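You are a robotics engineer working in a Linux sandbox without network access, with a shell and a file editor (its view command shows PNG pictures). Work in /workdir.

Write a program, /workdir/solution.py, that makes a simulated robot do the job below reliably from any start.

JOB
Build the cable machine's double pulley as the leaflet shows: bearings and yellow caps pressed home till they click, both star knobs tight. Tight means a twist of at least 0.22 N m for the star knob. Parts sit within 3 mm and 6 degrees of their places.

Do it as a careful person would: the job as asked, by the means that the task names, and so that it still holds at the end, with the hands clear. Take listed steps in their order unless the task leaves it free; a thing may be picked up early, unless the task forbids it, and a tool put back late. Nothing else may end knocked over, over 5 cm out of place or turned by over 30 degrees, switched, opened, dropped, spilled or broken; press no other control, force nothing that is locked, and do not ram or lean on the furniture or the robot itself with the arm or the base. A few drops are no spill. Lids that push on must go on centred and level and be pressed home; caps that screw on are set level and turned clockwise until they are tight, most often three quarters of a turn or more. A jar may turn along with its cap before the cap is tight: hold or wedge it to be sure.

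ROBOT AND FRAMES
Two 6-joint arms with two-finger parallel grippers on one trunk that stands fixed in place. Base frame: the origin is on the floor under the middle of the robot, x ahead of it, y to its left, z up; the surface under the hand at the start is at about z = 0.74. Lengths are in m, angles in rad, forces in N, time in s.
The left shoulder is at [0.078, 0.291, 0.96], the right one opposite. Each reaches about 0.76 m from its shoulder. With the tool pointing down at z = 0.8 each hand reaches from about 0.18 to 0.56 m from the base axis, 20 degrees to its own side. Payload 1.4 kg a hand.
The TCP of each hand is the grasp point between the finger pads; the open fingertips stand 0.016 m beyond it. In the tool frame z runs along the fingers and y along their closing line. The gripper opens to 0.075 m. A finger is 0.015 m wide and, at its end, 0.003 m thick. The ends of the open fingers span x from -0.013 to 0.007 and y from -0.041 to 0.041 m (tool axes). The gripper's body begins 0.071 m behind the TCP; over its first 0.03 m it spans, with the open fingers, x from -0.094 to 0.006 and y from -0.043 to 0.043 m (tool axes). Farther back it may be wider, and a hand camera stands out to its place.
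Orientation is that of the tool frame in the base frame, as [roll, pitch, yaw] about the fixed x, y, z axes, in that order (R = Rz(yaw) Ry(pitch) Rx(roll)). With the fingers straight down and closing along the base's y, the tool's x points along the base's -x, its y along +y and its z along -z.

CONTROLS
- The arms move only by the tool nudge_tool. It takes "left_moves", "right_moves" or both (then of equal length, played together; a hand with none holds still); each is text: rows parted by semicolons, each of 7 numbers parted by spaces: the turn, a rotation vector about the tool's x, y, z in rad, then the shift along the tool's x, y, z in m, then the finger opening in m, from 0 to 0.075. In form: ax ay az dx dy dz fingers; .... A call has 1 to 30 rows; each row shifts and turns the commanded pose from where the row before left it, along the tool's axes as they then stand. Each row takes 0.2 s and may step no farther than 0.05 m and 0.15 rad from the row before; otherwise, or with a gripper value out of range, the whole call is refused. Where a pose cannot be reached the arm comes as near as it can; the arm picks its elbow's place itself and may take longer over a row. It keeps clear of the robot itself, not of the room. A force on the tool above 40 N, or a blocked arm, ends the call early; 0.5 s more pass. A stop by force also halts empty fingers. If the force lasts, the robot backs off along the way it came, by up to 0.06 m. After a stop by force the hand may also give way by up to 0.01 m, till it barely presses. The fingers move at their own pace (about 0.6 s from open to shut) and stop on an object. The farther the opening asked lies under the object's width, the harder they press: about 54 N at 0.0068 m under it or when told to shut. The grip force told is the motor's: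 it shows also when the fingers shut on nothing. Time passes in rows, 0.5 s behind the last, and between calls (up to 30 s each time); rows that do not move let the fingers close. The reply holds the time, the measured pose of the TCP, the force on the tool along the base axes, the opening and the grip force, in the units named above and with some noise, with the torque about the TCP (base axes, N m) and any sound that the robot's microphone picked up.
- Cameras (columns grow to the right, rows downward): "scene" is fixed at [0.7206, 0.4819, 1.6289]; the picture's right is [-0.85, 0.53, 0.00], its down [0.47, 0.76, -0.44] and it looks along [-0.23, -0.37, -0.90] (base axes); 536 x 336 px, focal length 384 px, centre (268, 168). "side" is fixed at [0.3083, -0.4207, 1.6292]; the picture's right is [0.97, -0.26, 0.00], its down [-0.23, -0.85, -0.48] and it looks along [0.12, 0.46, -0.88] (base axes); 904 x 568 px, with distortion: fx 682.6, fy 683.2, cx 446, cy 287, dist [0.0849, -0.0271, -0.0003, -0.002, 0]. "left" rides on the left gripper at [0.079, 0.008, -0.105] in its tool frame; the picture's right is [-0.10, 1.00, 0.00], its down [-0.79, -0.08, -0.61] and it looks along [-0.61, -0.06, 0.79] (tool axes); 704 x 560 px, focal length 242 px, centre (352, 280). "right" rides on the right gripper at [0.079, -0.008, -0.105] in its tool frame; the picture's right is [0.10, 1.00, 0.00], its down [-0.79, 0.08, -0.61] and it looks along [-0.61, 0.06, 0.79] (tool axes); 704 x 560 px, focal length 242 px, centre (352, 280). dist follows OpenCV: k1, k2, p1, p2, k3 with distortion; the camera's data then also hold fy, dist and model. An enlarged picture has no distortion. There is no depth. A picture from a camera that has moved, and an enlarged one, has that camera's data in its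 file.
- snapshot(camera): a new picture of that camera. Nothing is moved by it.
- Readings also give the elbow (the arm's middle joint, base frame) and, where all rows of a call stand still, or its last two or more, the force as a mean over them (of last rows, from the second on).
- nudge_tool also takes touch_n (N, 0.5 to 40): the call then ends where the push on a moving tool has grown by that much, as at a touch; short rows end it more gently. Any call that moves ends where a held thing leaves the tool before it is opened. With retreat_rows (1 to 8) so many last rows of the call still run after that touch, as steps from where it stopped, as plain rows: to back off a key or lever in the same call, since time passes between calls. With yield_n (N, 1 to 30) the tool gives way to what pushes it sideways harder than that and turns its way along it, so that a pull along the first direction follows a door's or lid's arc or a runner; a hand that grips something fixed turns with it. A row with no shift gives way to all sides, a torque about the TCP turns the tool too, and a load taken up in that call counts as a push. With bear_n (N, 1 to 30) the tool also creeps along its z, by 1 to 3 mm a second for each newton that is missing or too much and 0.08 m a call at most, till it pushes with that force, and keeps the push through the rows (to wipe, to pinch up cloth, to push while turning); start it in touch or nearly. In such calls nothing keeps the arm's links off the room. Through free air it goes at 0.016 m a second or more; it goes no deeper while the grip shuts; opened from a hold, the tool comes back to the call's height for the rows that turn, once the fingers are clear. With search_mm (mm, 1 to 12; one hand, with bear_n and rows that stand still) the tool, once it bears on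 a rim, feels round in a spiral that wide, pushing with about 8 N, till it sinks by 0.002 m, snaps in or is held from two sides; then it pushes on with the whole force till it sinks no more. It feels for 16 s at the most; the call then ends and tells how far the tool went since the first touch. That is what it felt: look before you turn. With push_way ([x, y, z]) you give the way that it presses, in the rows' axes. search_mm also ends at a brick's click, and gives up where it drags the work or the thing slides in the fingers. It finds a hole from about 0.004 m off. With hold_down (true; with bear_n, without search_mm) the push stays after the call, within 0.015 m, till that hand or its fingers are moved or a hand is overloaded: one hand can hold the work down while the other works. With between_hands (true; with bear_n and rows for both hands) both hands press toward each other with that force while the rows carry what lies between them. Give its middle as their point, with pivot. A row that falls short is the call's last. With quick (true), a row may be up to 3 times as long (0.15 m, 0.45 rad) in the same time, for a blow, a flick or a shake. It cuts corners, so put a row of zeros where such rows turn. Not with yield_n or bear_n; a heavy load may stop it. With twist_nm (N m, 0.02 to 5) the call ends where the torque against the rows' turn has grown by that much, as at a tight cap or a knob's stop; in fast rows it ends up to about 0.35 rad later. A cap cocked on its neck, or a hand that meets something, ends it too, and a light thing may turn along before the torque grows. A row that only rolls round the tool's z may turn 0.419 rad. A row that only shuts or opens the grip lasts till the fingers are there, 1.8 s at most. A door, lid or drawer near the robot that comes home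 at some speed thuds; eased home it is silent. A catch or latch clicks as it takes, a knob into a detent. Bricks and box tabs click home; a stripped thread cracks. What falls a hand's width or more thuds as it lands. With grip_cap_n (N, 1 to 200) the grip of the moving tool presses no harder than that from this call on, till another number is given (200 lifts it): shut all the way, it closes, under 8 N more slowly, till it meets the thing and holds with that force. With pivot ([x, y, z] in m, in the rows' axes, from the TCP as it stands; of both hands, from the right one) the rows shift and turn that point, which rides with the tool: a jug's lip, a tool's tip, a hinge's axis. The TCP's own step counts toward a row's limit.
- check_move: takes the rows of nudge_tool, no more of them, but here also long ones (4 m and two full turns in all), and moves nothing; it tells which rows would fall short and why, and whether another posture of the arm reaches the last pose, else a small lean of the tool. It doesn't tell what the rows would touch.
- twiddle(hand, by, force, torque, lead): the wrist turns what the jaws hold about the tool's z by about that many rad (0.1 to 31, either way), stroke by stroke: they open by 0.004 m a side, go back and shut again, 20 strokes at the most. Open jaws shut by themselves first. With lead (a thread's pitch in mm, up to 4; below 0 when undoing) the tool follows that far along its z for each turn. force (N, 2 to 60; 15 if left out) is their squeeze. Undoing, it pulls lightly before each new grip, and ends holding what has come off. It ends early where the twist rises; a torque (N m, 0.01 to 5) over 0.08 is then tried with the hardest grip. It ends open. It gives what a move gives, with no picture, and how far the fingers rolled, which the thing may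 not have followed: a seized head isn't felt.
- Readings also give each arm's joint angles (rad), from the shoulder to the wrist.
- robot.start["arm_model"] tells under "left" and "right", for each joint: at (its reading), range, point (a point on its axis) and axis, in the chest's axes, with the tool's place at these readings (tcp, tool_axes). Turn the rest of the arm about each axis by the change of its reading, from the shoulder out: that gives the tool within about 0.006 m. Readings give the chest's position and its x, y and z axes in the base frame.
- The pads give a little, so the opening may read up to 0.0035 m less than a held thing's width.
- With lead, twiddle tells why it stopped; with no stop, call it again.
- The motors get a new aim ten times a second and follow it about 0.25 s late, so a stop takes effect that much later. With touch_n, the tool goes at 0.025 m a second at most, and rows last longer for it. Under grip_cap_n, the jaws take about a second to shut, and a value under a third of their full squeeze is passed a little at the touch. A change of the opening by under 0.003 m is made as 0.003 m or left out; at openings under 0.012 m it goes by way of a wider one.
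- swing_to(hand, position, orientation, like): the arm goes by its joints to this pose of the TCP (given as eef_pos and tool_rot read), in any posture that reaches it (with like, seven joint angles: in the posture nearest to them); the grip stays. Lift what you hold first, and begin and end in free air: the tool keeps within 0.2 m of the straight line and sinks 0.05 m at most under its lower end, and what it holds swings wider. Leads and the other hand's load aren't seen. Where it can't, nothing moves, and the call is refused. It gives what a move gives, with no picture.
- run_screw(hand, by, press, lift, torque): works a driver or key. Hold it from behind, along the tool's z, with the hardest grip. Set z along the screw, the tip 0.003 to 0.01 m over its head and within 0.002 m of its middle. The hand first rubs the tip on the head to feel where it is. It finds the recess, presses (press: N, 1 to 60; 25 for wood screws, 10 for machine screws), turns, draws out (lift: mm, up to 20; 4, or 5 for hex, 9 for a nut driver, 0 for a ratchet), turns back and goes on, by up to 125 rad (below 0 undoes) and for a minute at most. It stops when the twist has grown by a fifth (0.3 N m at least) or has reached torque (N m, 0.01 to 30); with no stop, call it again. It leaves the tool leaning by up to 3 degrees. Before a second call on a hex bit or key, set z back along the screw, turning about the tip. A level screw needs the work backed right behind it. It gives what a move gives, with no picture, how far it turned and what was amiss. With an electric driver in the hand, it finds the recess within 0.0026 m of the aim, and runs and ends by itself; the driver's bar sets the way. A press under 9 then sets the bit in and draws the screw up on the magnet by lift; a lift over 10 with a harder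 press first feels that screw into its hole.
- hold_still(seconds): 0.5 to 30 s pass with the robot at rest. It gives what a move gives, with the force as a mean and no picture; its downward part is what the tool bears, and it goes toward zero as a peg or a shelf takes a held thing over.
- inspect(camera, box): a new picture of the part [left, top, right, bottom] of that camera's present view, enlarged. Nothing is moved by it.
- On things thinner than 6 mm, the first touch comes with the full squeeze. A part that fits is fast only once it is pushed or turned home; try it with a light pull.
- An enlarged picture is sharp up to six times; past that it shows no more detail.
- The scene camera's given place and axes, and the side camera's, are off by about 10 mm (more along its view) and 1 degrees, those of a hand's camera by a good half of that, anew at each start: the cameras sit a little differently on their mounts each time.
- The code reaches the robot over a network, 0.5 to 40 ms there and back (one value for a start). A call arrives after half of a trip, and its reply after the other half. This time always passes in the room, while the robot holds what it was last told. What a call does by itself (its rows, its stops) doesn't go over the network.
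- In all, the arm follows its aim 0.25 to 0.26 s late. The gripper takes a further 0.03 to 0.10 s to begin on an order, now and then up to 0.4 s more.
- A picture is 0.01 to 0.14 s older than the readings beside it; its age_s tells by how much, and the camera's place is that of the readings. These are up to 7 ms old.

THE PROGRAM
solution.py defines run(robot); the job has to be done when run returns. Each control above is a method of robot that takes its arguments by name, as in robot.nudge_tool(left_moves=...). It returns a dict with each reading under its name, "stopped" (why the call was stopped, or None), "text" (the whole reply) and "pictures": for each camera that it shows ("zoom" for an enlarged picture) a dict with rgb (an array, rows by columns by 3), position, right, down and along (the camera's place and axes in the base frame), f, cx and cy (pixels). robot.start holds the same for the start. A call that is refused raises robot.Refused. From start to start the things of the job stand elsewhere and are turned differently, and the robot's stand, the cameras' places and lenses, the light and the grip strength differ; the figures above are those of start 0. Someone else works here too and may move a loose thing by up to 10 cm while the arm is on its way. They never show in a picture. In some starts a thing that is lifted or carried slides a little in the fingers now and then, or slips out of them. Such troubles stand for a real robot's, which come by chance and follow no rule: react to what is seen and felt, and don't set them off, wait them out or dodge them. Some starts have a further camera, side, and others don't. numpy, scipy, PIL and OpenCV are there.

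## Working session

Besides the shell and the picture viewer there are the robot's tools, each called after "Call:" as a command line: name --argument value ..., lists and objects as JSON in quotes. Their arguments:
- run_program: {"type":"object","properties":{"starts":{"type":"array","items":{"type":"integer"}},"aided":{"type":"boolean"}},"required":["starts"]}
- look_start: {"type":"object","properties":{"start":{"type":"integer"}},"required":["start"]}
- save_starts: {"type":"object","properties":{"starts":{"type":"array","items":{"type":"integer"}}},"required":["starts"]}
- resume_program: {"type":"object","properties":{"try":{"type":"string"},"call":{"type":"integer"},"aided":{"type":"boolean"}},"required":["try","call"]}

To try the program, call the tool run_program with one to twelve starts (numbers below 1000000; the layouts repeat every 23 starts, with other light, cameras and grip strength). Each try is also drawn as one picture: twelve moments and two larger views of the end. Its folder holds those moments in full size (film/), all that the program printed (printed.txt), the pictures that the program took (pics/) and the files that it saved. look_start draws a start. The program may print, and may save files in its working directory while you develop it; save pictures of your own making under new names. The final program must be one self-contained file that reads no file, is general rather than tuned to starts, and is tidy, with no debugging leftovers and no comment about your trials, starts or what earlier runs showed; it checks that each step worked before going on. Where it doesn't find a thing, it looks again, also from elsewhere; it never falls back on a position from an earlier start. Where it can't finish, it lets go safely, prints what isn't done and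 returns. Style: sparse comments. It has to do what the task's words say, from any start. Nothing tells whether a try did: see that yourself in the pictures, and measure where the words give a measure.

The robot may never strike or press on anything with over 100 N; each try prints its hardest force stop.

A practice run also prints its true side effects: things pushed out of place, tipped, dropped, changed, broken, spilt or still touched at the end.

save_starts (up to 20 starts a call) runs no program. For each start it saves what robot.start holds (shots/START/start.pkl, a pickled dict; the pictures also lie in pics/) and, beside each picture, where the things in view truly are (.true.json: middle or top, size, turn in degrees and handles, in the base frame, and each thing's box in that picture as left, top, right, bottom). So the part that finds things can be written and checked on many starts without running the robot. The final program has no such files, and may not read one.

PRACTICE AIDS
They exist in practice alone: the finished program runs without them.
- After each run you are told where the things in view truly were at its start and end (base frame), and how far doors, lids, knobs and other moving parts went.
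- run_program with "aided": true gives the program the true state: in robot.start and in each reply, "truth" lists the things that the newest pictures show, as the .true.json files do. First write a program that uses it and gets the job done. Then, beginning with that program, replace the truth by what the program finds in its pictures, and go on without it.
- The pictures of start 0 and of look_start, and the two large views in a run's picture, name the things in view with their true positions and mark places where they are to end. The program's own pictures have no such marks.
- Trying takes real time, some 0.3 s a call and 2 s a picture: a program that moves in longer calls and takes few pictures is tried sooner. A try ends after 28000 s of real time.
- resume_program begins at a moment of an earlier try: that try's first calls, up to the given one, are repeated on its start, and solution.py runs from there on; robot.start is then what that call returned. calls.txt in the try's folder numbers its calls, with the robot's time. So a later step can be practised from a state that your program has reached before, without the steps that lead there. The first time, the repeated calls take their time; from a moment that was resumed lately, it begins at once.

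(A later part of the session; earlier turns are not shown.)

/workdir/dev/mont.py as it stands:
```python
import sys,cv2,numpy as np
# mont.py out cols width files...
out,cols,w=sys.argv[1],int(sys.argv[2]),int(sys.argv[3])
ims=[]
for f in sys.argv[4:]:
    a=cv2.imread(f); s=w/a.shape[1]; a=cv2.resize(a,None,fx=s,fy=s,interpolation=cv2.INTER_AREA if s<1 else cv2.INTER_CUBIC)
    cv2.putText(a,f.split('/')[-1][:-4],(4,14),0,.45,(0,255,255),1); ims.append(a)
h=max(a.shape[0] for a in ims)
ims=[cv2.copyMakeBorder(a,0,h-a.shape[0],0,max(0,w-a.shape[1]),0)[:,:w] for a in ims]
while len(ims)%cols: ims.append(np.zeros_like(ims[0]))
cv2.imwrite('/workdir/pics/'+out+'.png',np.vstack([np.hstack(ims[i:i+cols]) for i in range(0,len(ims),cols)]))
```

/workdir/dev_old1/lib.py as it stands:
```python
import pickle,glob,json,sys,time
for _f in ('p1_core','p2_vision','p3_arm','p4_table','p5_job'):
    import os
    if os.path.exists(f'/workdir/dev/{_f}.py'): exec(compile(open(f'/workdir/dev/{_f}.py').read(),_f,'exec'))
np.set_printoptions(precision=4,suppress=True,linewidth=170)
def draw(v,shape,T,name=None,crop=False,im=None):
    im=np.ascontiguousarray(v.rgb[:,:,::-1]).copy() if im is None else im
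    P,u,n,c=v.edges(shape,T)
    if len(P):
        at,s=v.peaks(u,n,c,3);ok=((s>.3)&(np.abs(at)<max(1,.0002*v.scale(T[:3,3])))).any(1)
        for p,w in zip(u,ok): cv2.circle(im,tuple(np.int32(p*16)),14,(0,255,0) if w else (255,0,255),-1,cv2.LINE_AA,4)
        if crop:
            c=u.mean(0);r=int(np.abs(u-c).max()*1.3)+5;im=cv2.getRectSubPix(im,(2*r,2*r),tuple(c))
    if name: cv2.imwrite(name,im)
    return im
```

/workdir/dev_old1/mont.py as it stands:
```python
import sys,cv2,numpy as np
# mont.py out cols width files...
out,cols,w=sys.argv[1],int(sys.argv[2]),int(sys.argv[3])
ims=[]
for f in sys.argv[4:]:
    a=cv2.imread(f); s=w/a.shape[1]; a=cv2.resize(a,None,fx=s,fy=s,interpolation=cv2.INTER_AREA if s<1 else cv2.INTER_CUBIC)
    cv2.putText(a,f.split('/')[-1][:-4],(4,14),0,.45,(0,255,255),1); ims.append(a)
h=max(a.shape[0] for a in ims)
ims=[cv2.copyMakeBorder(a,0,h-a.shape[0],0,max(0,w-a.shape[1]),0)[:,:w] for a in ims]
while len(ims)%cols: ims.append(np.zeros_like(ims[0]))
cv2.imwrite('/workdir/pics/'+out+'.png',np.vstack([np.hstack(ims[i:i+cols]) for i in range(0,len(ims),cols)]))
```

Call:
run_program --starts '[0,2,7,8]' --aided true

```text
start 0: the program ran to its end; ended at 994 s after 714 calls; force stops 0; side effects: none; picture: runs/014_start0/film.png
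truly, at the start (base frame, m): axle plate middle [0.417, 0.072, 0.77], turned 5.0 degrees; axle spacer middle [0.66, 0.389, 0.744], turned 80.0 degrees; axle spacer middle [0.537, 0.415, 0.744], turned -82.0 degrees; cable sheave middle [0.378, 0.289, 0.749], turned 163.0 degrees; axle spacer middle [0.385, 0.161, 0.744], turned 104.0 degrees; axle spacer middle [0.57, 0.069, 0.744], turned 14.0 degrees; cable sheave middle [0.51, 0.176, 0.749], turned 15.0 degrees; guard sleeve middle [0.303, -0.021, 0.757], turned 18.0 degrees; guard sleeve middle [0.469, -0.016, 0.757], turned -133.0 degrees; guard sleeve middle [0.537, -0.251, 0.757], turned -175.0 degrees; cover plate middle [0.655, 0.116, 0.756], turned -94.0 degrees; ball bearing middle [0.623, 0.253, 0.744], turned -138.0 degrees; star knob middle [0.571, -0.136, 0.752], turned 52.0 degrees; ball bearing middle [0.565, 0.328, 0.744], turned 137.0 degrees; star knob middle [0.406, -0.257, 0.752], turned 115.0 degrees; post cap middle [0.614, -0.258, 0.747], turned -130.0 degrees
truly, at the end (base frame, m): axle plate middle [0.372, 0.003, 0.77], turned -89.0 degrees; axle spacer middle [0.373, -0.038, 0.775], turned -12.0 degrees; axle spacer middle [0.373, -0.038, 0.749], turned 172.0 degrees; cable sheave middle [0.373, -0.038, 0.762], turned 89.0 degrees; axle spacer middle [0.372, 0.044, 0.749], turned 44.0 degrees; axle spacer middle [0.371, 0.044, 0.776], turned -44.0 degrees; cable sheave middle [0.372, 0.044, 0.762], turned -58.0 degrees; guard sleeve middle [0.374, -0.078, 0.762], turned -14.0 degrees; guard sleeve middle [0.371, 0.084, 0.762], turned -83.0 degrees; guard sleeve middle [0.372, 0.003, 0.762], turned -95.0 degrees; cover plate middle [0.271, -0.023, 0.742], turned -89.0 degrees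; ball bearing middle [0.372, -0.038, 0.766], turned 123.0 degrees; star knob middle [0.571, -0.136, 0.752], turned 52.0 degrees; ball bearing middle [0.372, 0.044, 0.768], turned 40.0 degrees; star knob middle [0.406, -0.257, 0.752], turned 115.0 degrees; post cap middle [0.614, -0.258, 0.747], turned -130.0 degrees

start 2: the program ran to its end; ended at 471 s after 324 calls; force stops 0; side effects: none; picture: runs/014_start2/film.png
truly, at the start (base frame, m): axle plate middle [0.486, 0.064, 0.77], turned -86.0 degrees; axle spacer middle [0.567, 0.224, 0.744], turned -60.0 degrees; axle spacer middle [0.364, 0.057, 0.744], turned 26.0 degrees; cable sheave middle [0.563, 0.31, 0.749], turned 54.0 degrees; axle spacer middle [0.276, 0.228, 0.744], turned 97.0 degrees; axle spacer middle [0.49, 0.188, 0.744], turned 20.0 degrees; cable sheave middle [0.54, 0.462, 0.749], turned -61.0 degrees; guard sleeve middle [0.573, -0.107, 0.757], turned -168.0 degrees; guard sleeve middle [0.381, -0.185, 0.757], turned 97.0 degrees; guard sleeve middle [0.622, -0.207, 0.757], turned 51.0 degrees; cover plate middle [0.646, 0.083, 0.756], turned -92.0 degrees; ball bearing middle [0.379, 0.138, 0.744], turned 17.0 degrees; star knob middle [0.349, -0.009, 0.752], turned -15.0 degrees; ball bearing middle [0.648, 0.268, 0.744], turned 4.0 degrees; star knob middle [0.645, -0.275, 0.752], turned -174.0 degrees; post cap middle [0.671, -0.151, 0.747], turned -162.0 degrees
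truly, at the end (base frame, m): axle plate middle [0.282, 0.053, 0.77], turned -106.0 degrees; axle spacer middle [0.567, 0.224, 0.744], turned -60.0 degrees; axle spacer middle [0.364, 0.057, 0.744], turned 26.0 degrees; cable sheave middle [0.563, 0.31, 0.749], turned 54.0 degrees; axle spacer middle [0.276, 0.228, 0.744], turned 97.0 degrees; axle spacer middle [0.49, 0.188, 0.744], turned 20.0 degrees; cable sheave middle [0.54, 0.462, 0.749], turned -61.0 degrees; guard sleeve middle [0.281, 0.053, 0.762], turned -114.0 degrees; guard sleeve middle [0.304, 0.132, 0.762], turned 152.0 degrees; guard sleeve middle [0.259, -0.024, 0.762], turned 111.0 degrees; cover plate middle [0.404, -0.078, 0.742], turned -106.0 degrees; ball bearing middle [0.379, 0.138, 0.744], turned 17.0 degrees; star knob middle [0.349, -0.009, 0.752], turned -15.0 degrees; ball bearing middle [0.648, 0.268, 0.744], turned 4.0 degrees; star knob middle [0.645, -0.275, 0.752], turned -174.0 degrees; post cap middle [0.671, -0.151, 0.747], turned -162.0 degrees

start 7: the program ran to its end; ended at 242 s after 154 calls; force stops 0; side effects: none; picture: runs/014_start7/film.png
truly, at the start (base frame, m): axle plate middle [0.559, 0.056, 0.77], turned -93.0 degrees; axle spacer middle [0.669, 0.283, 0.744], turned -79.0 degrees; axle spacer middle [0.461, 0.188, 0.744], turned -139.0 degrees; cable sheave middle [0.445, 0.286, 0.749], turned 146.0 degrees; axle spacer middle [0.388, 0.044, 0.744], turned 172.0 degrees; axle spacer middle [0.564, 0.207, 0.744], turned 150.0 degrees; cable sheave middle [0.748, 0.315, 0.749], turned 112.0 degrees; guard sleeve middle [0.499, -0.049, 0.757], turned -74.0 degrees; guard sleeve middle [0.515, -0.327, 0.757], turned -159.0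 degrees; guard sleeve middle [0.657, -0.326, 0.757], turned 35.0 degrees; cover plate middle [0.682, 0.149, 0.756], turned -92.0 degrees; ball bearing middle [0.567, 0.487, 0.744], turned 119.0 degrees; star knob middle [0.48, 0.076, 0.752], turned 100.0 degrees; ball bearing middle [0.505, 0.41, 0.744], turned -130.0 degrees; star knob middle [0.471, -0.214, 0.752], turned -86.0 degrees; post cap middle [0.476, -0.263, 0.747], turned 8.0 degrees
truly, at the end (base frame, m): axle plate middle [0.316, 0.0, 0.77], turned -106.0 degrees; axle spacer middle [0.669, 0.283, 0.744], turned -79.0 degrees; axle spacer middle [0.461, 0.188, 0.744], turned -139.0 degrees; cable sheave middle [0.445, 0.286, 0.749], turned 146.0 degrees; axle spacer middle [0.388, 0.044, 0.744], turned 172.0 degrees; axle spacer middle [0.564, 0.207, 0.744], turned 150.0 degrees; cable sheave middle [0.748, 0.315, 0.749], turned 112.0 degrees; guard sleeve middle [0.494, -0.087, 0.757], turned -82.0 degrees; guard sleeve middle [0.515, -0.327, 0.757], turned -159.0 degrees; guard sleeve middle [0.657, -0.326, 0.757], turned 35.0 degrees; cover plate middle [0.682, 0.149, 0.756], turned -92.0 degrees; ball bearing middle [0.567, 0.487, 0.744], turned 119.0 degrees; star knob middle [0.48, 0.077, 0.752], turned 100.0 degrees; ball bearing middle [0.505, 0.41, 0.744], turned -130.0 degrees; star knob middle [0.471, -0.214, 0.752], turned -86.0 degrees; post cap middle [0.476, -0.263, 0.747], turned 8.0 degrees

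start 8: the program ran to its end; ended at 265 s after 189 calls; force stops 0; side effects: none; picture: runs/014_start8/film.png
truly, at the start (base frame, m): axle plate middle [0.419, 0.024, 0.77], turned -8.0 degrees; axle spacer middle [0.67, 0.101, 0.744], turned 64.0 degrees; axle spacer middle [0.447, -0.133, 0.744], turned 18.0 degrees; cable sheave middle [0.596, 0.258, 0.749], turned -137.0 degrees; axle spacer middle [0.256, 0.233, 0.744], turned 96.0 degrees; axle spacer middle [0.467, 0.099, 0.744], turned -174.0 degrees; cable sheave middle [0.485, 0.191, 0.749], turned -77.0 degrees; guard sleeve middle [0.622, -0.26, 0.757], turned 143.0 degrees; guard sleeve middle [0.526, -0.409, 0.757], turned -18.0 degrees; guard sleeve middle [0.61, 0.156, 0.757], turned -56.0 degrees; cover plate middle [0.623, -0.03, 0.756], turned -90.0 degrees; ball bearing middle [0.558, -0.051, 0.744], turned -13.0 degrees; star knob middle [0.452, -0.214, 0.752], turned 158.0 degrees; ball bearing middle [0.533, 0.411, 0.744], turned -122.0 degrees; star knob middle [0.393, -0.291, 0.752], turned 38.0 degrees; post cap middle [0.538, -0.213, 0.747], turned 165.0 degrees
truly, at the end (base frame, m): axle plate middle [0.32, -0.005, 0.77], turned 75.0 degrees; axle spacer middle [0.67, 0.101, 0.744], turned 64.0 degrees; axle spacer middle [0.447, -0.133, 0.744], turned 18.0 degrees; cable sheave middle [0.596, 0.258, 0.749], turned -137.0 degrees; axle spacer middle [0.256, 0.233, 0.744], turned 96.0 degrees; axle spacer middle [0.467, 0.099, 0.744], turned -174.0 degrees; cable sheave middle [0.309, -0.045, 0.754], turned -167.0 degrees; guard sleeve middle [0.622, -0.26, 0.757], turned 143.0 degrees; guard sleeve middle [0.526, -0.409, 0.757], turned -18.0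 degrees; guard sleeve middle [0.61, 0.156, 0.757], turned -56.0 degrees; cover plate middle [0.623, -0.03, 0.756], turned -90.0 degrees; ball bearing middle [0.558, -0.051, 0.744], turned -13.0 degrees; star knob middle [0.452, -0.214, 0.752], turned 158.0 degrees; ball bearing middle [0.309, -0.045, 0.76], turned 118.0 degrees; star knob middle [0.393, -0.291, 0.752], turned 38.0 degrees; post cap middle [0.538, -0.213, 0.747], turned 165.0 degrees
```

```bash
cd /workdir/runs; grep -v "^[0-9/]* plate " 014_start0/out.txt | cut -c1-170 | awk 'NR>55' | grep -v " thing \| post q" | head -150
```

```text
158/32 sunk [0.0 -1.0 0.8] [-1.9  1.8  1.8]
162/33 mounted spacer q 0.72 n 50 [-0.0 -0.1 1.5] [-0.3 3.7 1000.0]
162/33 CHECKPOINT 2 sim 211 real 215 cpu 7
162/33 PICK sheave left yaw -15 tilt 20 [510.0 176.0 740.0]
169/35 at [-3.1 0.4 1.4]
171/35 grip w 56.8 f 35
173/36 load sheave q 0.75 n 104 [-2.3 2.5 1.0 -0.0 -0.0 -0.1] w 56.8
173/36 THREAD sheave -0.041 cost 0.25 yaw 0 [3.8 -0.0 18.5] [-345.4 -7.8 -938.4]
177/38 load sheave q 0.87 n 121 [-0.5 -3.6 -0.2 -0.1 -0.0 0.1] w 56.8
183/39 aligned (0, 0) [-0.1 -0.1 0.5 2.2] [0.4 0.7 1.6]
184/39 dipped [-0.5 -0.4 -2.0]
185/39 sunk [-0.1 -0.3 37.1] [-1.8  1.  -1.9]
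186/39 sunk [0.1 -0.2 16.1] [-1.   1.2 -0.8]
187/39 sunk [0.5 -0.0 0.1] [-1.4  1.   0.6]
191/40 mounted sheave q 0.75 n 92 [-0.0 0.3 0.3] [2.5 4.0 1000.0]
191/40 CHECKPOINT 3 sim 252 real 265 cpu 8
191/40 PICK sheave left yaw 0 tilt 20 [378.0 289.0 740.0]
200/42 at [-3.1 -0.1 1.6]
202/42 grip w 57.2 f 33
204/43 load sheave q 0.78 n 108 [-9.4 2.7 2.6 0.3 0.0 -0.4] w 57.2
204/43 THREAD sheave 0.041 cost 0.26 yaw 16 [4.2 0.0 18.4] [-354.0 -9.2 -935.2]
207/45 load sheave q 0.86 n 119 [-0.7 -2.8 0.4 -0.1 -0.0 0.0] w 57.2
225/47 aligned (0, 0) [-0.2 -0.2 -1.1 1.7] [0.7 1.0 3.2]
226/47 dipped [-0.5 -0.5 -2.2]
227/47 sunk [0.8 0.0 38.7] [ 0.3 -0.4 -0.4]
228/47 sunk [-0.5 0.5 19.1] [-0.3  0.2 -0.2]
229/47 sunk [0.1 -0.1 0.1] [-1.2  0.5 -0.2]
233/48 mounted sheave q 0.80 n 99 [0.1 -0.4 0.6] [-2.1 4.6 1000.0]
233/48 CHECKPOINT 4 sim 308 real 322 cpu 9
233/48 PICK bearing left yaw 0 tilt 20 [565.0 328.0 740.0]
242/50 at [-4.2 0.1 0.6]
244/50 grip w 28.4 f 35
246/51 load bearing q 0.95 n 121 [-8.3 3.8 3.4 -0.5 -0.1 0.6] w 28.4
246/51 THREAD bearing -0.041 cost 0.25 yaw 0 [2.0 -0.1 18.7] [-343.5 -5.8 -939.1]
249/53 load bearing q 0.88 n 113 [6.1 14.3 -1.9 0.3 -0.0 2.6] w 28.4
258/56 aligned (0, 0) [-0.1 -0.1 0.4 -0.1] [0.4 0.7 1.7]
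259/56 dipped [-0.1 -0.3 -1.5]
260/56 again [-0.1 -0.3 -1.6]
261/57 blocked [-0.2 -0.3 -1.6]
263/58 load bearing q 0.85 n 109 [1.2 9.1 0.2 0.3 -0.0 -0.2] w 28.4
265/59 aligned (0, 0) [-0.1 -0.1 0.9 -0.5] [0.3 0.6 1.2]
266/59 dipped [-0.4 -0.4 -2.5]
267/59 sunk [0.0 -0.1 28.2] [-1.5  0.8 -0.7]
268/59 sunk [0.3 -0.4 7.4] [ 0.3  0.  -0.8]
269/59 sunk [0.7 -0.3 5.9] [-1.   1.3  6.7]
273/60 mounted bearing q 0.55 n 58 [-0.0 -0.1 1.6] [-3.0 0.5 1000.0]
273/60 NOT HOME bearing None
273/60 CHECKPOINT 5 sim 359 real 393 cpu 10
273/60 PICK bearing left yaw 0 tilt 24 [623.0 253.0 740.0]
281/62 at [-3.0 -1.6 2.3]
283/62 grip w 28.8 f 35
285/63 load bearing q 0.91 n 116 [-6.5 -0.8 3.6 -0.7 -0.1 0.7] w 28.8
285/63 THREAD bearing 0.041 cost 0.20 yaw 0 [4.1 -0.1 20.4] [-413.2 -10.4 -910.6]
289/65 load bearing q 0.93 n 119 [3.6 -1.3 -1.9 -0.1 -0.0 0.0] w 28.8
305/66 aligned (0, 0) [-0.2 -0.5 -0.0 2.6] [0.1 0.9 2.1]
306/66 dipped [-0.5 0.1 -1.1]
307/66 again [-0.5 0.1 -1.1]
308/67 blocked [-1.2 1.1 -0.7]
310/68 load bearing q 0.95 n 121 [2.7 -21.2 -0.2 0.0 -0.0 -0.1] w 28.8
322/70 aligned (0, 0) [0.1 0.1 1.1 -3.7] [0.4 0.3 1.0]
323/70 dipped [-0.2 -0.5 -2.7]
324/70 sunk [0.3 0.1 27.3] [-1.6 -0.4 -0.4]
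325/70 sunk [1.0 0.2 7.1] [ 1.  -1.7 -0.7]
326/70 sunk [1.0 0.2 5.7] [-2.4  2.4  6. ]
330/71 mounted bearing q 0.61 n 64 [0.0 0.1 2.4] [1.6 -2.0 1000.0]
336/72 press 8 [-2.4 -2.2 -0.9] [ 1.7 -2.1 10. ] 0
337/72 press 15 [-3.8 -3.7 -2.9] [ 0.3 -1.5 16.4] 0
338/72    ! heard: snap
338/72 press 21 [-5.8 -6.1 -6.3] [ 0.8 -1.5 22.2] 0
339/72 press 26 [-7.6 -8.2 -11.5] [ 1.  -1.3 27.4] 0
340/72 press 30 [-7.4 -8.7 -12.5] [ 1.2 -2.3 32.4] 0
341/72 eased [-0.1 -2.1 -0.3]
343/73 mounted bearing q 0.60 n 63 [0.0 0.1 0.4] [1.9 -3.2 1000.0]
343/73 CHECKPOINT 6 sim 452 real 528 cpu 11
343/73 PICK spacer left yaw -30 tilt 24 [570.0 69.0 740.0]
352/75 at [-2.9 1.2 0.5]
354/75 grip w 17.6 f 35
356/76 load spacer q 0.70 n 57 [-1.7 12.3 0.7 -0.2 -0.1 0.8] w 17.6
356/76 THREAD spacer -0.041 cost 0.25 yaw 0 [3.3 -0.1 18.7] [-421.4 -4.4 -906.9]
359/78 load spacer q 1.00 n 82 [2.1 -5.4 -0.8 0.6 -0.0 -0.1] w 17.4
376/80 aligned (0, 0) [0.0 0.1 0.3 -1.5] [0.6 0.7 1.8]
377/80 dipped [-0.0 -0.4 -1.1]
378/80 again [-0.0 -0.4 -1.2]
379/81 blocked [-0.4 -0.0 -0.7]
381/82 load spacer q 1.00 n 82 [0.8 3.4 -0.2 0.3 0.0 -0.4] w 17.4
388/83 aligned (0, 0) [0.1 -0.1 0.8 -3.0] [0.3 0.5 1.3]
389/83 dipped [0.3 0.2 0.0]
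390/83 again [0.2 0.0 -0.1]
391/84 blocked [-0.2 0.5 0.2]
393/85 load spacer q 1.00 n 82 [2.1 4.6 -1.5 0.1 -0.0 -0.2] w 17.4
409/86 aligned (1, 0) [0.2 -0.8 1.0 -3.4] [0.5 0.3 1.1]
410/86 dipped [0.3 -0.0 0.6]
411/86 again [0.2 0.1 0.6]
412/87 blocked [0.3 0.3 1.0]
414/88 load spacer q 1.00 n 82 [-1.5 5.7 -0.1 -0.1 0.0 0.2] w 17.4
430/90 aligned (-1, 0) [-0.1 0.0 0.2 1.0] [-0.4 0.8 1.9]
431/90 dipped [-1.5 -1.0 -4.2]
432/90 sunk [-0.6 -0.3 16.5] [0.7 0.4 0.2]
433/90 sunk [-0.5 -0.5 2.4] [-0.3  0.4  2.9]
434/90 sunk [-0.5 -0.4 2.4] [2.1 0.1 4. ]
438/91 mounted spacer q 0.84 n 63 [-0.1 -0.0 2.1] [-4.7 -1.1 1000.0]
438/91 NOT HOME spacer 0.002084071297527107
438/91 CHECKPOINT 7 sim 560 real 690 cpu 13
438/91 PICK spacer left yaw 0 tilt 36 [660.0 389.0 740.0]
448/93 at [-1.5 -0.0 0.5]
450/93 grip w 17.6 f 34
450/93 PUT spacer [490.0 325.0 740.0] 0.0
454/93 down [486.7 325.0 739.1] w 17.6
457/93 PICK spacer left yaw 0 tilt 20 [486.7 325.0 740.0]
468/95 at [-3.0 -0.2 0.6]
470/95 grip w 17.6 f 35
472/96 load spacer q 0.78 n 63 [-9.5 10.4 3.2 -0.3 -0.0 -0.0] w 17.6
472/96 THREAD spacer 0.041 cost 0.20 yaw 0 [3.4 -0.0 17.8] [-355.6 -16.9 -934.5]
475/98 load spacer q 0.93 n 74 [-1.7 -1.1 0.7 0.1 0.1 -0.2] w 17.6
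482/100 aligned (0, 0) [-0.1 0.0 -0.9 1.0] [0.9 0.9 3.0]
483/100 dipped [-1.0 -0.8 -3.5]
484/100 sunk [-0.2 0.5 20.1] [-0.6 -0.7  0.8]
485/100 sunk [-0.1 0.3 1.1] [ 0.   1.2 -0.8]
489/101 mounted spacer q 0.87 n 62 [-0.0 0.5 1.0] [4.0 0.1 1000.0]
489/101 CHECKPOINT 8 sim 636 real 763 cpu 14
489/101 PICK sleeve right yaw 30 tilt 20 [469.0 -16.0 740.0]
514/108 at [-2.5 -1.4 23.8]
516/108 grip w 14.8 f 33
518/109 load sleeve q 0.81 n 73 [4.0 11.2 -1.9 -0.7 0.1 1.2] w 14.8
518/109 THREAD sleeve -0.081 cost 0.88 yaw 180 [10.8 0.1 40.5] [-353.9 3.4 -935.3]
522/111 load sleeve q 0.77 n 69 [-4.0 1.0 1.4 0.0 0.1 0.0] w 14.8
538/112 aligned (0, 0) [-0.3 -0.9 -0.2 4.4] [-1.5 0.9 2.3]
539/112 dipped [-0.6 0.2 -1.6]
540/112 again [-1.1 -0.0 -3.1]
541/112 sunk [-1.8 0.5 44.1] [1.9 2.4 1.2]
542/112 sunk [-2.1 0.4 37.9] [-0.2 -0.2  0. ]
543/112 sunk [-2.3 0.7 20.3] [-1.6 -1.2  0.1]
544/112 sunk [-2.0 0.9 2.7] [ 0.2  0.  -0.4]
545/112 sunk [-1.9 0.6 1.4] [-0.4 -0.7  0.3]
549/113 mounted sleeve q 0.89 n 59 [-0.0 0.2 0.3] [10.7 1.8 999.9]
549/113 CHECKPOINT 9 sim 721 real 859 cpu 16
549/113 PICK sleeve right yaw 0 tilt 20 [537.0 -251.0 740.0]
558/115 at [-3.6 -0.9 21.0]
560/115 grip w 14.8 f 32
562/116 load sleeve q 0.82 n 71 [-4.6 14.5 3.7 -0.6 0.2 0.4] w 14.8
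562/116 THREAD sleeve 0.0 cost 0.88 yaw 180 [9.0 0.2 37.5] [-353.4 1.2 -935.5]
565/118 load sleeve q 0.74 n 64 [-6.5 4.9 2.7 0.1 0.2 -0.0] w 14.8
570/120 aligned (0, 0) [-0.1 0.0 1.3 -5.8] [-0.3 0.4 0.8]
571/120 dipped [0.3 -0.6 -2.0]
572/120 again [0.2 -0.7 -2.1]
573/120 sunk [-0.8 -0.1 41.7] [-0.2  1.1 -0.2]
574/120 sunk [-0.9 0.5 21.5] [1.6 1.7 0.1]
575/120 sunk [-1.2 0.2 1.7] [-0.5 -0.5  0.2]
576/120 sunk [-0.8 0.3 0.8] [-1.5 -0.7  1.9]
580/121 mounted sleeve q 0.65 n 44 [0.0 0.0 0.2] [6.0 -1.1 1000.0]
```

```bash
cd /workdir/runs; grep -v " post q" 014_start0/out.txt | cut -c1-170 | awk '$1+0>625' | head -70; echo ======7;  cut -c1-170 014_start7/out.txt | tail -42
```

```text
626/130 thing cover plate q 0.80 n 203 [3.5 -1.0 5.0 -5.4 1.8 -5.9] [649.6 117.8 748.1]
628/131 thing cover plate q 0.78 n 194 [1.1 3.1 -0.9 -0.6 -0.6 0.4] [649.0 117.1 748.5]
633/131 at [0.1 -0.8 3.0]
635/131 grip w 70.2 f 33
635/131 PUT cover plate [465.0 150.0 740.0] -1.5707963267948968
639/131 down [464.7 151.8 739.5] w 70.2
642/131 PICK cover plate left yaw -90 tilt 20 [464.7 151.8 740.0]
645/132 thing cover plate q 0.68 n 141 [3.7 0.2 0.5 0.2 2.4 -1.4] [464.8 154.2 738.6]
647/133 thing cover plate q 0.84 n 178 [6.8 0.8 0.7 -0.5 -0.5 -1.3] [464.3 153.7 737.2]
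649/133 at [-2.7 1.0 0.9]
651/133 grip w 55.8 f 54
653/134 load cover plate q 0.80 n 165 [-2.5 -0.5 -1.9 -1.4 -0.2 0.6] w 55.8
653/134 THREAD cover plate 0.0 cost 0.22 yaw 0 [2.4 -0.2 18.5] [-351.6 3.0 -936.2]
655/135 plate left q 0.69 n 150 [1.9 -0.5 -0.5 1.7 1.9 -0.7]
656/136 load cover plate q 0.80 n 164 [-0.2 0.1 -0.4 0.1 -0.0 -0.1] w 55.8
659/137 plate left q 0.00 n 0 [0.0 0.0 0.0 0.0 0.0 0.0]
659/137 FAILED n build
661/137 PUT cover plate [265.0 -25.0 740.0] -1.5577062165489792
664/137 down [264.5 -26.0 741.8] w 55.8
671/137 CHECKPOINT 11 sim 911 real 1051 cpu 20
671/137 PICK cover plate left yaw -89 tilt 20 [270.0 -23.0 754.0]
675/138 thing cover plate q 0.39 n 78 [1.1 -0.0 -8.2 -6.1 8.7 -3.4] [263.9 -14.3 750.6]
675/138 FAILED kind, x, seat)
680/138 CHECKPOINT 11 sim 930 real 1063 cpu 20
680/138 PICK cover plate left yaw -89 tilt 20 [270.0 -23.0 754.0]
684/139 thing cover plate q 0.38 n 77 [1.1 0.2 -11.0 -2.8 8.8 -3.7] [267.2 -14.2 750.3]
684/139 FAILED kind, x, seat)
689/139 CHECKPOINT 11 sim 950 real 1075 cpu 20
689/139 PICK cover plate left yaw -89 tilt 20 [270.0 -23.0 754.0]
693/140 thing cover plate q 0.65 n 144 [-3.2 -0.1 -7.2 -4.5 -1.1 -11.2] [265.5 -24.1 742.8]
695/141 thing cover plate q 0.85 n 192 [-0.0 0.0 -1.4 -1.3 -1.6 -0.7] [264.2 -25.7 742.1]
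699/141 at [-3.7 0.5 0.4]
701/141 grip w 55.8 f 54
702/141    ! stopped in row 8 (left hand): the held thing left the tool; the commanded pose is now the measured one
702/141 FAILED y(aims, None if opening is None else [opening] * len(aims))
703/141 PUT cover plate [265.0 -25.0 740.0] -1.560506178802402
707/141 down [269.4 -33.0 747.1] w 47.8
======7
112/18 CHECKPOINT 0 sim 169 real 119 cpu 6
112/18 PICK star knob right yaw 40 tilt 24 [480.0 76.0 740.0]
116/19 thing star knob q 0.92 n 107 [-2.1 -0.0 -520.0 -5.0 3.9 -2.9] [475.0 79.9 737.1]
118/20 thing star knob q 0.94 n 107 [-1.2 1.0 4.3 -0.4 1.0 0.4] [474.6 80.9 737.5]
124/20 at [-1.7 2.5 13.0]
126/20 grip w 37.8 f 53
127/20 FAILED solution.py", line 1525, in build
    self.mount(*step)
    ~~~~~~~~~~^^^^^^^
  File "solution.py", line 1507, in mount
    arm = self.fetch(kind, x, seat)
  File "solution.py", line 1361, in fetch
    self.pick(grasp)
    ~~~~~~~~~^^^^^^^
  File "solution.py", line 1209, in pick
    self.close_on(grasp)
    ~~~~~~~~~~~~~^^^^^^^
  File "solution.py", line 1228, in close_on
    raise Failed(f'the {kind.name} is not between the fingers')
<run_path>.Failed: the star knob is not between the fingers

132/20 CHECKPOINT 0 sim 205 real 145 cpu 7
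132/20 PICK star knob right yaw 40 tilt 24 [480.0 76.0 740.0]
136/21 thing star knob q 0.91 n 106 [-2.2 0.1 -523.3 -4.7 3.7 -2.9] [475.3 79.7 737.1]
138/22 thing star knob q 0.90 n 103 [-1.5 1.1 9.4 -0.9 1.4 0.2] [474.4 81.0 737.3]
146/22 at [-2.3 4.4 9.4]
148/22 grip w 37.9 f 53
149/22 FAILED solution.py", line 1525, in build
    self.mount(*step)
    ~~~~~~~~~~^^^^^^^
  File "solution.py", line 1507, in mount
    arm = self.fetch(kind, x, seat)
  File "solution.py", line 1361, in fetch
    self.pick(grasp)
    ~~~~~~~~~^^^^^^^
  File "solution.py", line 1209, in pick
    self.close_on(grasp)
    ~~~~~~~~~~~~~^^^^^^^
  File "solution.py", line 1228, in close_on
    raise Failed(f'the {kind.name} is not between the fingers')
<run_path>.Failed: the star knob is not between the fingers
```

```bash
cd /workdir/runs; echo ======2; grep -v " post q" 014_start2/out.txt | cut -c1-170 | grep -A45 "PICK cover" | head -60; echo =====8; grep -A30 "THREAD bearing" 014_start8/out.txt | cut -c1-170
```

```text
======2
240/45 PICK cover plate left yaw -2 tilt 43 [646.0 83.0 754.0]
247/46 thing cover plate q 0.59 n 150 [-1.2 -2.5 15.2 6.5 1.8 0.9] [652.5 84.8 754.9]
249/47 thing cover plate q 0.77 n 196 [1.0 -0.7 3.8 0.3 1.4 0.2] [652.8 86.2 755.1]
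253/47 at [0.4 0.3 3.0]
255/47 grip w 70.2 f 36
255/47 PUT cover plate [440.0 -100.0 740.0] 3.141592653589793
259/47 down [439.8 -101.2 742.8] w 70.2
262/47 PICK cover plate right yaw -0 tilt 20 [439.8 -101.2 740.0]
269/48 thing cover plate q 0.96 n 200 [-0.2 6.0 0.0 -2.3 1.9 -1.4] [437.5 -99.3 738.6]
271/49 thing cover plate q 0.88 n 190 [-2.4 -1.0 2.5 -0.8 1.9 -0.1] [436.7 -97.4 738.5]
275/49 at [3.5 0.0 0.6]
277/49 grip w 55.9 f 53
279/50 load cover plate q 0.92 n 191 [-0.3 -3.6 2.5 -0.7 0.1 0.1] w 55.9
279/50 THREAD cover plate 0.0 cost 0.08 yaw 180 [2.3 0.1 18.2] [-349.9 -0.3 -936.8]
281/51 plate right q 0.87 n 227 [-0.2 -0.1 2.6 -0.7 -1.3 0.2]
282/52 load cover plate q 0.87 n 182 [1.8 4.2 -0.9 -0.1 0.0 0.1] w 55.9
285/53 plate right q 0.00 n 0 [0.0 0.0 0.0 0.0 0.0 0.0]
285/53 FAILED n build
    self.mount(*step)
    ~~~~~~~~~~^^^^^^^
  File "solution.py", line 1508, in mount
    yaw = self.thread(arm, x, seat)
  File "solution.py", line 1401, in thread
    self.see_plate(arm, apply(self.plate.T, top - 0.015 * UP), 1.6 if kind is COVER else 2.2)
    ~~~~~~~~~~~~~~^^^^^^^^^^^^^^^^^^^^^^^^^^^^^^^^^^^^^^^^^^^^^^^^^^^^^^^^^^^^^^^^^^^^^^^^^^^
  File "solution.py", line 1088, in see_plate
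    raise Failed('the axle plate is not seen')
<run_path>.Failed: the axle plate is not seen

287/53 PUT cover plate [415.0 -75.0 740.0] -1.839552821699893
291/53 down [410.9 -75.1 739.0] w 55.9
298/53 CHECKPOINT 3 sim 417 real 406 cpu 9
298/53 PICK cover plate right yaw 74 tilt 20 [404.0 -78.0 754.0]
302/54 thing cover plate q 0.37 n 67 [-0.1 0.0 14.5 -2.4 -16.8 -0.6] [401.6 -94.8 753.4]
302/54 FAILED kind, x, seat)
  File "solution.py", line 1361, in fetch
    self.pick(grasp)
    ~~~~~~~~~^^^^^^^
  File "solution.py", line 1206, in pick
    measure(0.03, min(zoom, 3.0))
    ~~~~~~~^^^^^^^^^^^^^^^^^^^^^^
  File "solution.py", line 1200, in measure
    self.see_thing(arm, thing, radius, zoom)
    ~~~~~~~~~~~~~~^^^^^^^^^^^^^^^^^^^^^^^^^^
  File "solution.py", line 1137, in see_thing
    raise Failed(f'the {kind.name} is not where it was')
<run_path>.Failed: the cover plate is not where it was

306/54 CHECKPOINT 3 sim 434 real 419 cpu 9
306/54 PICK cover plate right yaw 74 tilt 20 [404.0 -78.0 754.0]
310/55 thing cover plate q 0.38 n 71 [-0.4 0.3 13.3 -1.2 -14.1 -2.8] [402.8 -92.1 751.2]
310/55 FAILED kind, x, seat)
  File "solution.py", line 1361, in fetch
    self.pick(grasp)
    ~~~~~~~~~^^^^^^^
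  File "solution.py", line 1206, in pick
    measure(0.03, min(zoom, 3.0))
    ~~~~~~~^^^^^^^^^^^^^^^^^^^^^^
  File "solution.py", line 1200, in measure
    self.see_thing(arm, thing, radius, zoom)
=====8
125/25 THREAD bearing -0.041 cost 0.25 yaw 180 [3.3 -0.1 18.7] [-347.6 -5.2 -937.6]
128/26 plate left q 0.66 n 114 [-0.6 -0.3 4.7 0.6 0.4 -0.7]
128/26 post q 0.45 n 25 [0.0 -0.0 -0.0]
129/27 load bearing q 0.63 n 81 [3.2 -8.6 -2.7 -0.3 -0.1 -0.0] w 28.5
131/28 plate left q 0.79 n 86 [1.2 -0.5 -1.5 -0.5 0.0 -0.3]
139/29 plate left q 0.71 n 95 [-1.5 0.7 -3.4 -0.2 -0.4 0.3]
140/29 aligned (0, 0) [-0.0 -0.1 0.7 -5.3] [-0.3 -0.5 1.4]
141/29 dipped [0.5 -0.2 -1.7]
142/29 again [0.6 -0.2 -1.7]
143/30 plate left q 0.70 n 99 [0.9 -0.2 1.2 0.2 0.3 -0.5]
143/30 blocked [0.3 -0.0 -1.2]
145/31 load bearing q 0.62 n 80 [3.0 -3.7 -1.7 -0.2 -0.1 0.2] w 28.3
147/32 plate left q 0.71 n 103 [-0.6 -0.2 -2.1 -0.5 -0.5 0.4]
158/33 plate left q 0.71 n 92 [-0.3 0.5 1.6 -0.1 0.2 -0.1]
159/33 aligned (0, 0) [0.3 -0.0 0.8 -5.4] [-0.4 -0.2 1.3]
160/33 dipped [0.2 0.7 -1.4]
161/33 again [0.1 0.7 -1.5]
162/34 plate left q 0.71 n 100 [1.1 0.4 -1.0 -0.2 -0.0 -0.2]
162/34 blocked [0.2 0.5 -1.2]
164/35 load bearing q 0.63 n 81 [-2.7 -6.3 -0.3 -0.1 0.0 0.1] w 28.3
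166/36 plate left q 0.80 n 96 [-1.6 -0.2 2.2 0.7 0.3 0.8]
168/37 plate left q 0.70 n 92 [0.7 -0.1 -0.3 -0.3 0.4 0.5]
173/38 plate left q 0.73 n 83 [0.3 -1.0 -1.1 -0.3 -1.0 -0.8]
177/38 aligned (1, 0) [0.2 0.1 -0.2 1.6] [-1.8 -0.7 2.3]
178/38 dipped [-1.2 0.9 -3.4]
179/38 sunk [-0.7 0.6 26.5] [-0.4 -0.4 -0.1]
180/38 sunk [-0.4 -0.8 6.1] [-0.1  0.   0.2]
181/38 sunk [-0.2 -0.4 0.6] [-1.3  1.7  4.6]
185/39 plate left q 0.68 n 143 [-1.5 1.6 0.7 0.4 0.0 0.0]
185/39 mounted bearing q 0.30 n 27 [0.1 -0.0 -3.7] [1.5 4.9 1000.0]
185/39 NOT HOME bearing None
```

```bash
cd /workdir/dev; python3 sh.py 014_start7 1 500 20 >/dev/null; cp /tmp/20.png /tmp/k20.png; python3 sh.py 014_start0 3 520 135 137r 60 73 136 >/dev/null; python3 mont.py m 3 520 /tmp/135.png /tmp/137.png /tmp/60.png /tmp/73.png /tmp/136.png /tmp/k20.png
```

```text
(no output)
```

View /workdir/pics/m.png

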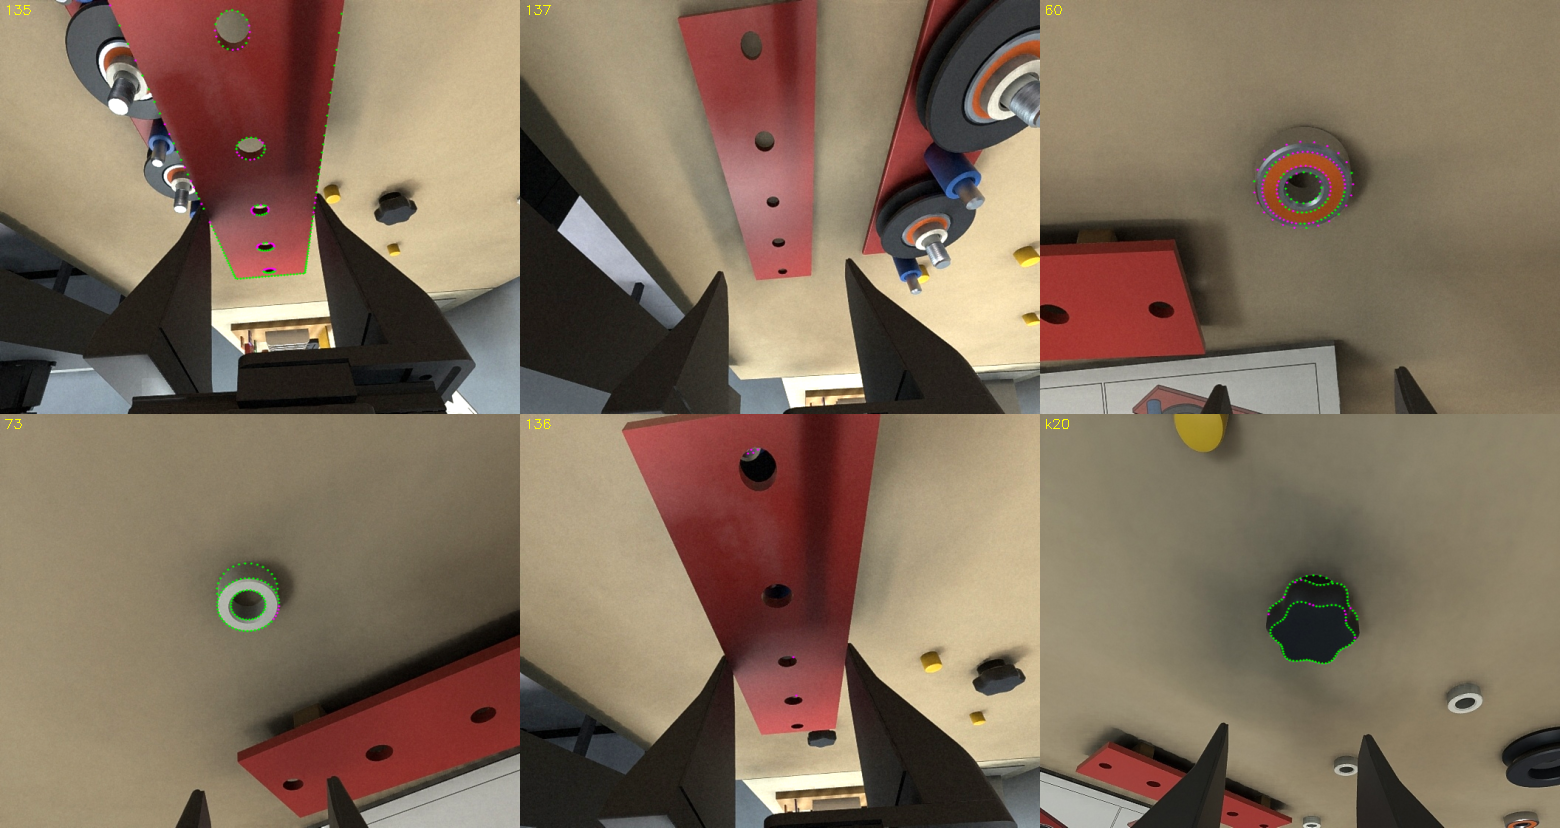

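```bash
cd /workdir/dev; python3 sh.py 014_start8 1 500 38 >/dev/null; python3 sh.py 014_start0 3 520 59 72 59r >/dev/null; python3 sh.py 014_start0 3 520 59 >/dev/null; python3 - <<'EOF'
import cv2,numpy as np
ims=[cv2.imread(f'/tmp/{n}.png') for n in(59,72,38)]
cv2.imwrite('/workdir/pics/m.png',np.hstack([cv2.resize(i[130:430,200:500],(520,520)) for i in ims]))
EOF
head -40 ../runs/014_start7/out.txt | cut -c1-150 | grep -v "plate left\|plate right"
```

```text
25/6 CHECKPOINT 0 sim 22 real 18 cpu 2
25/6 stations 1791 [np.float64(4.63), np.float64(4.63), np.float64(4.63), np.float64(4.75), np.float64(4.77)] now inf
40/8 at [-1.9 -2.4 37.7]
42/8 grip w 7.4 f 24
42/8 PUT axle plate [315.0 0.0 740.0] -1.8325957145940461
46/8 down [314.6 -0.4 742.9] w 7.4
50/9 CHECKPOINT 0 sim 65 real 51 cpu 4
50/9 PICK star knob right yaw 40 tilt 24 [480.0 76.0 740.0]
69/15 thing star knob q 0.90 n 104 [-1.7 0.0 -519.6 -5.3 3.7 -2.6] [474.7 79.7 737.4]
71/16 thing star knob q 0.90 n 103 [-1.1 1.0 4.1 0.1 1.2 0.0] [474.8 80.9 737.4]
83/16 at [-1.1 2.8 15.8]
85/16 grip w 37.8 f 54
86/16 FAILED solution.py", line 1525, in build
    self.mount(*step)
    ~~~~~~~~~~^^^^^^^
  File "solution.py", line 1507, in mount
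    arm = self.fetch(kind, x, seat)
  File "solution.py", line 1361, in fetch
    self.pick(grasp)
    ~~~~~~~~~^^^^^^^
  File "solution.py", line 1209, in pick
    self.close_on(grasp)
    ~~~~~~~~~~~~~^^^^^^^
  File "solution.py", line 1228, in close_on
    raise Failed(f'the {kind.name} is not between the fingers')
<run_path>.Failed: the star knob is not between the fingers

91/16 CHECKPOINT 0 sim 132 real 94 cpu 5
```

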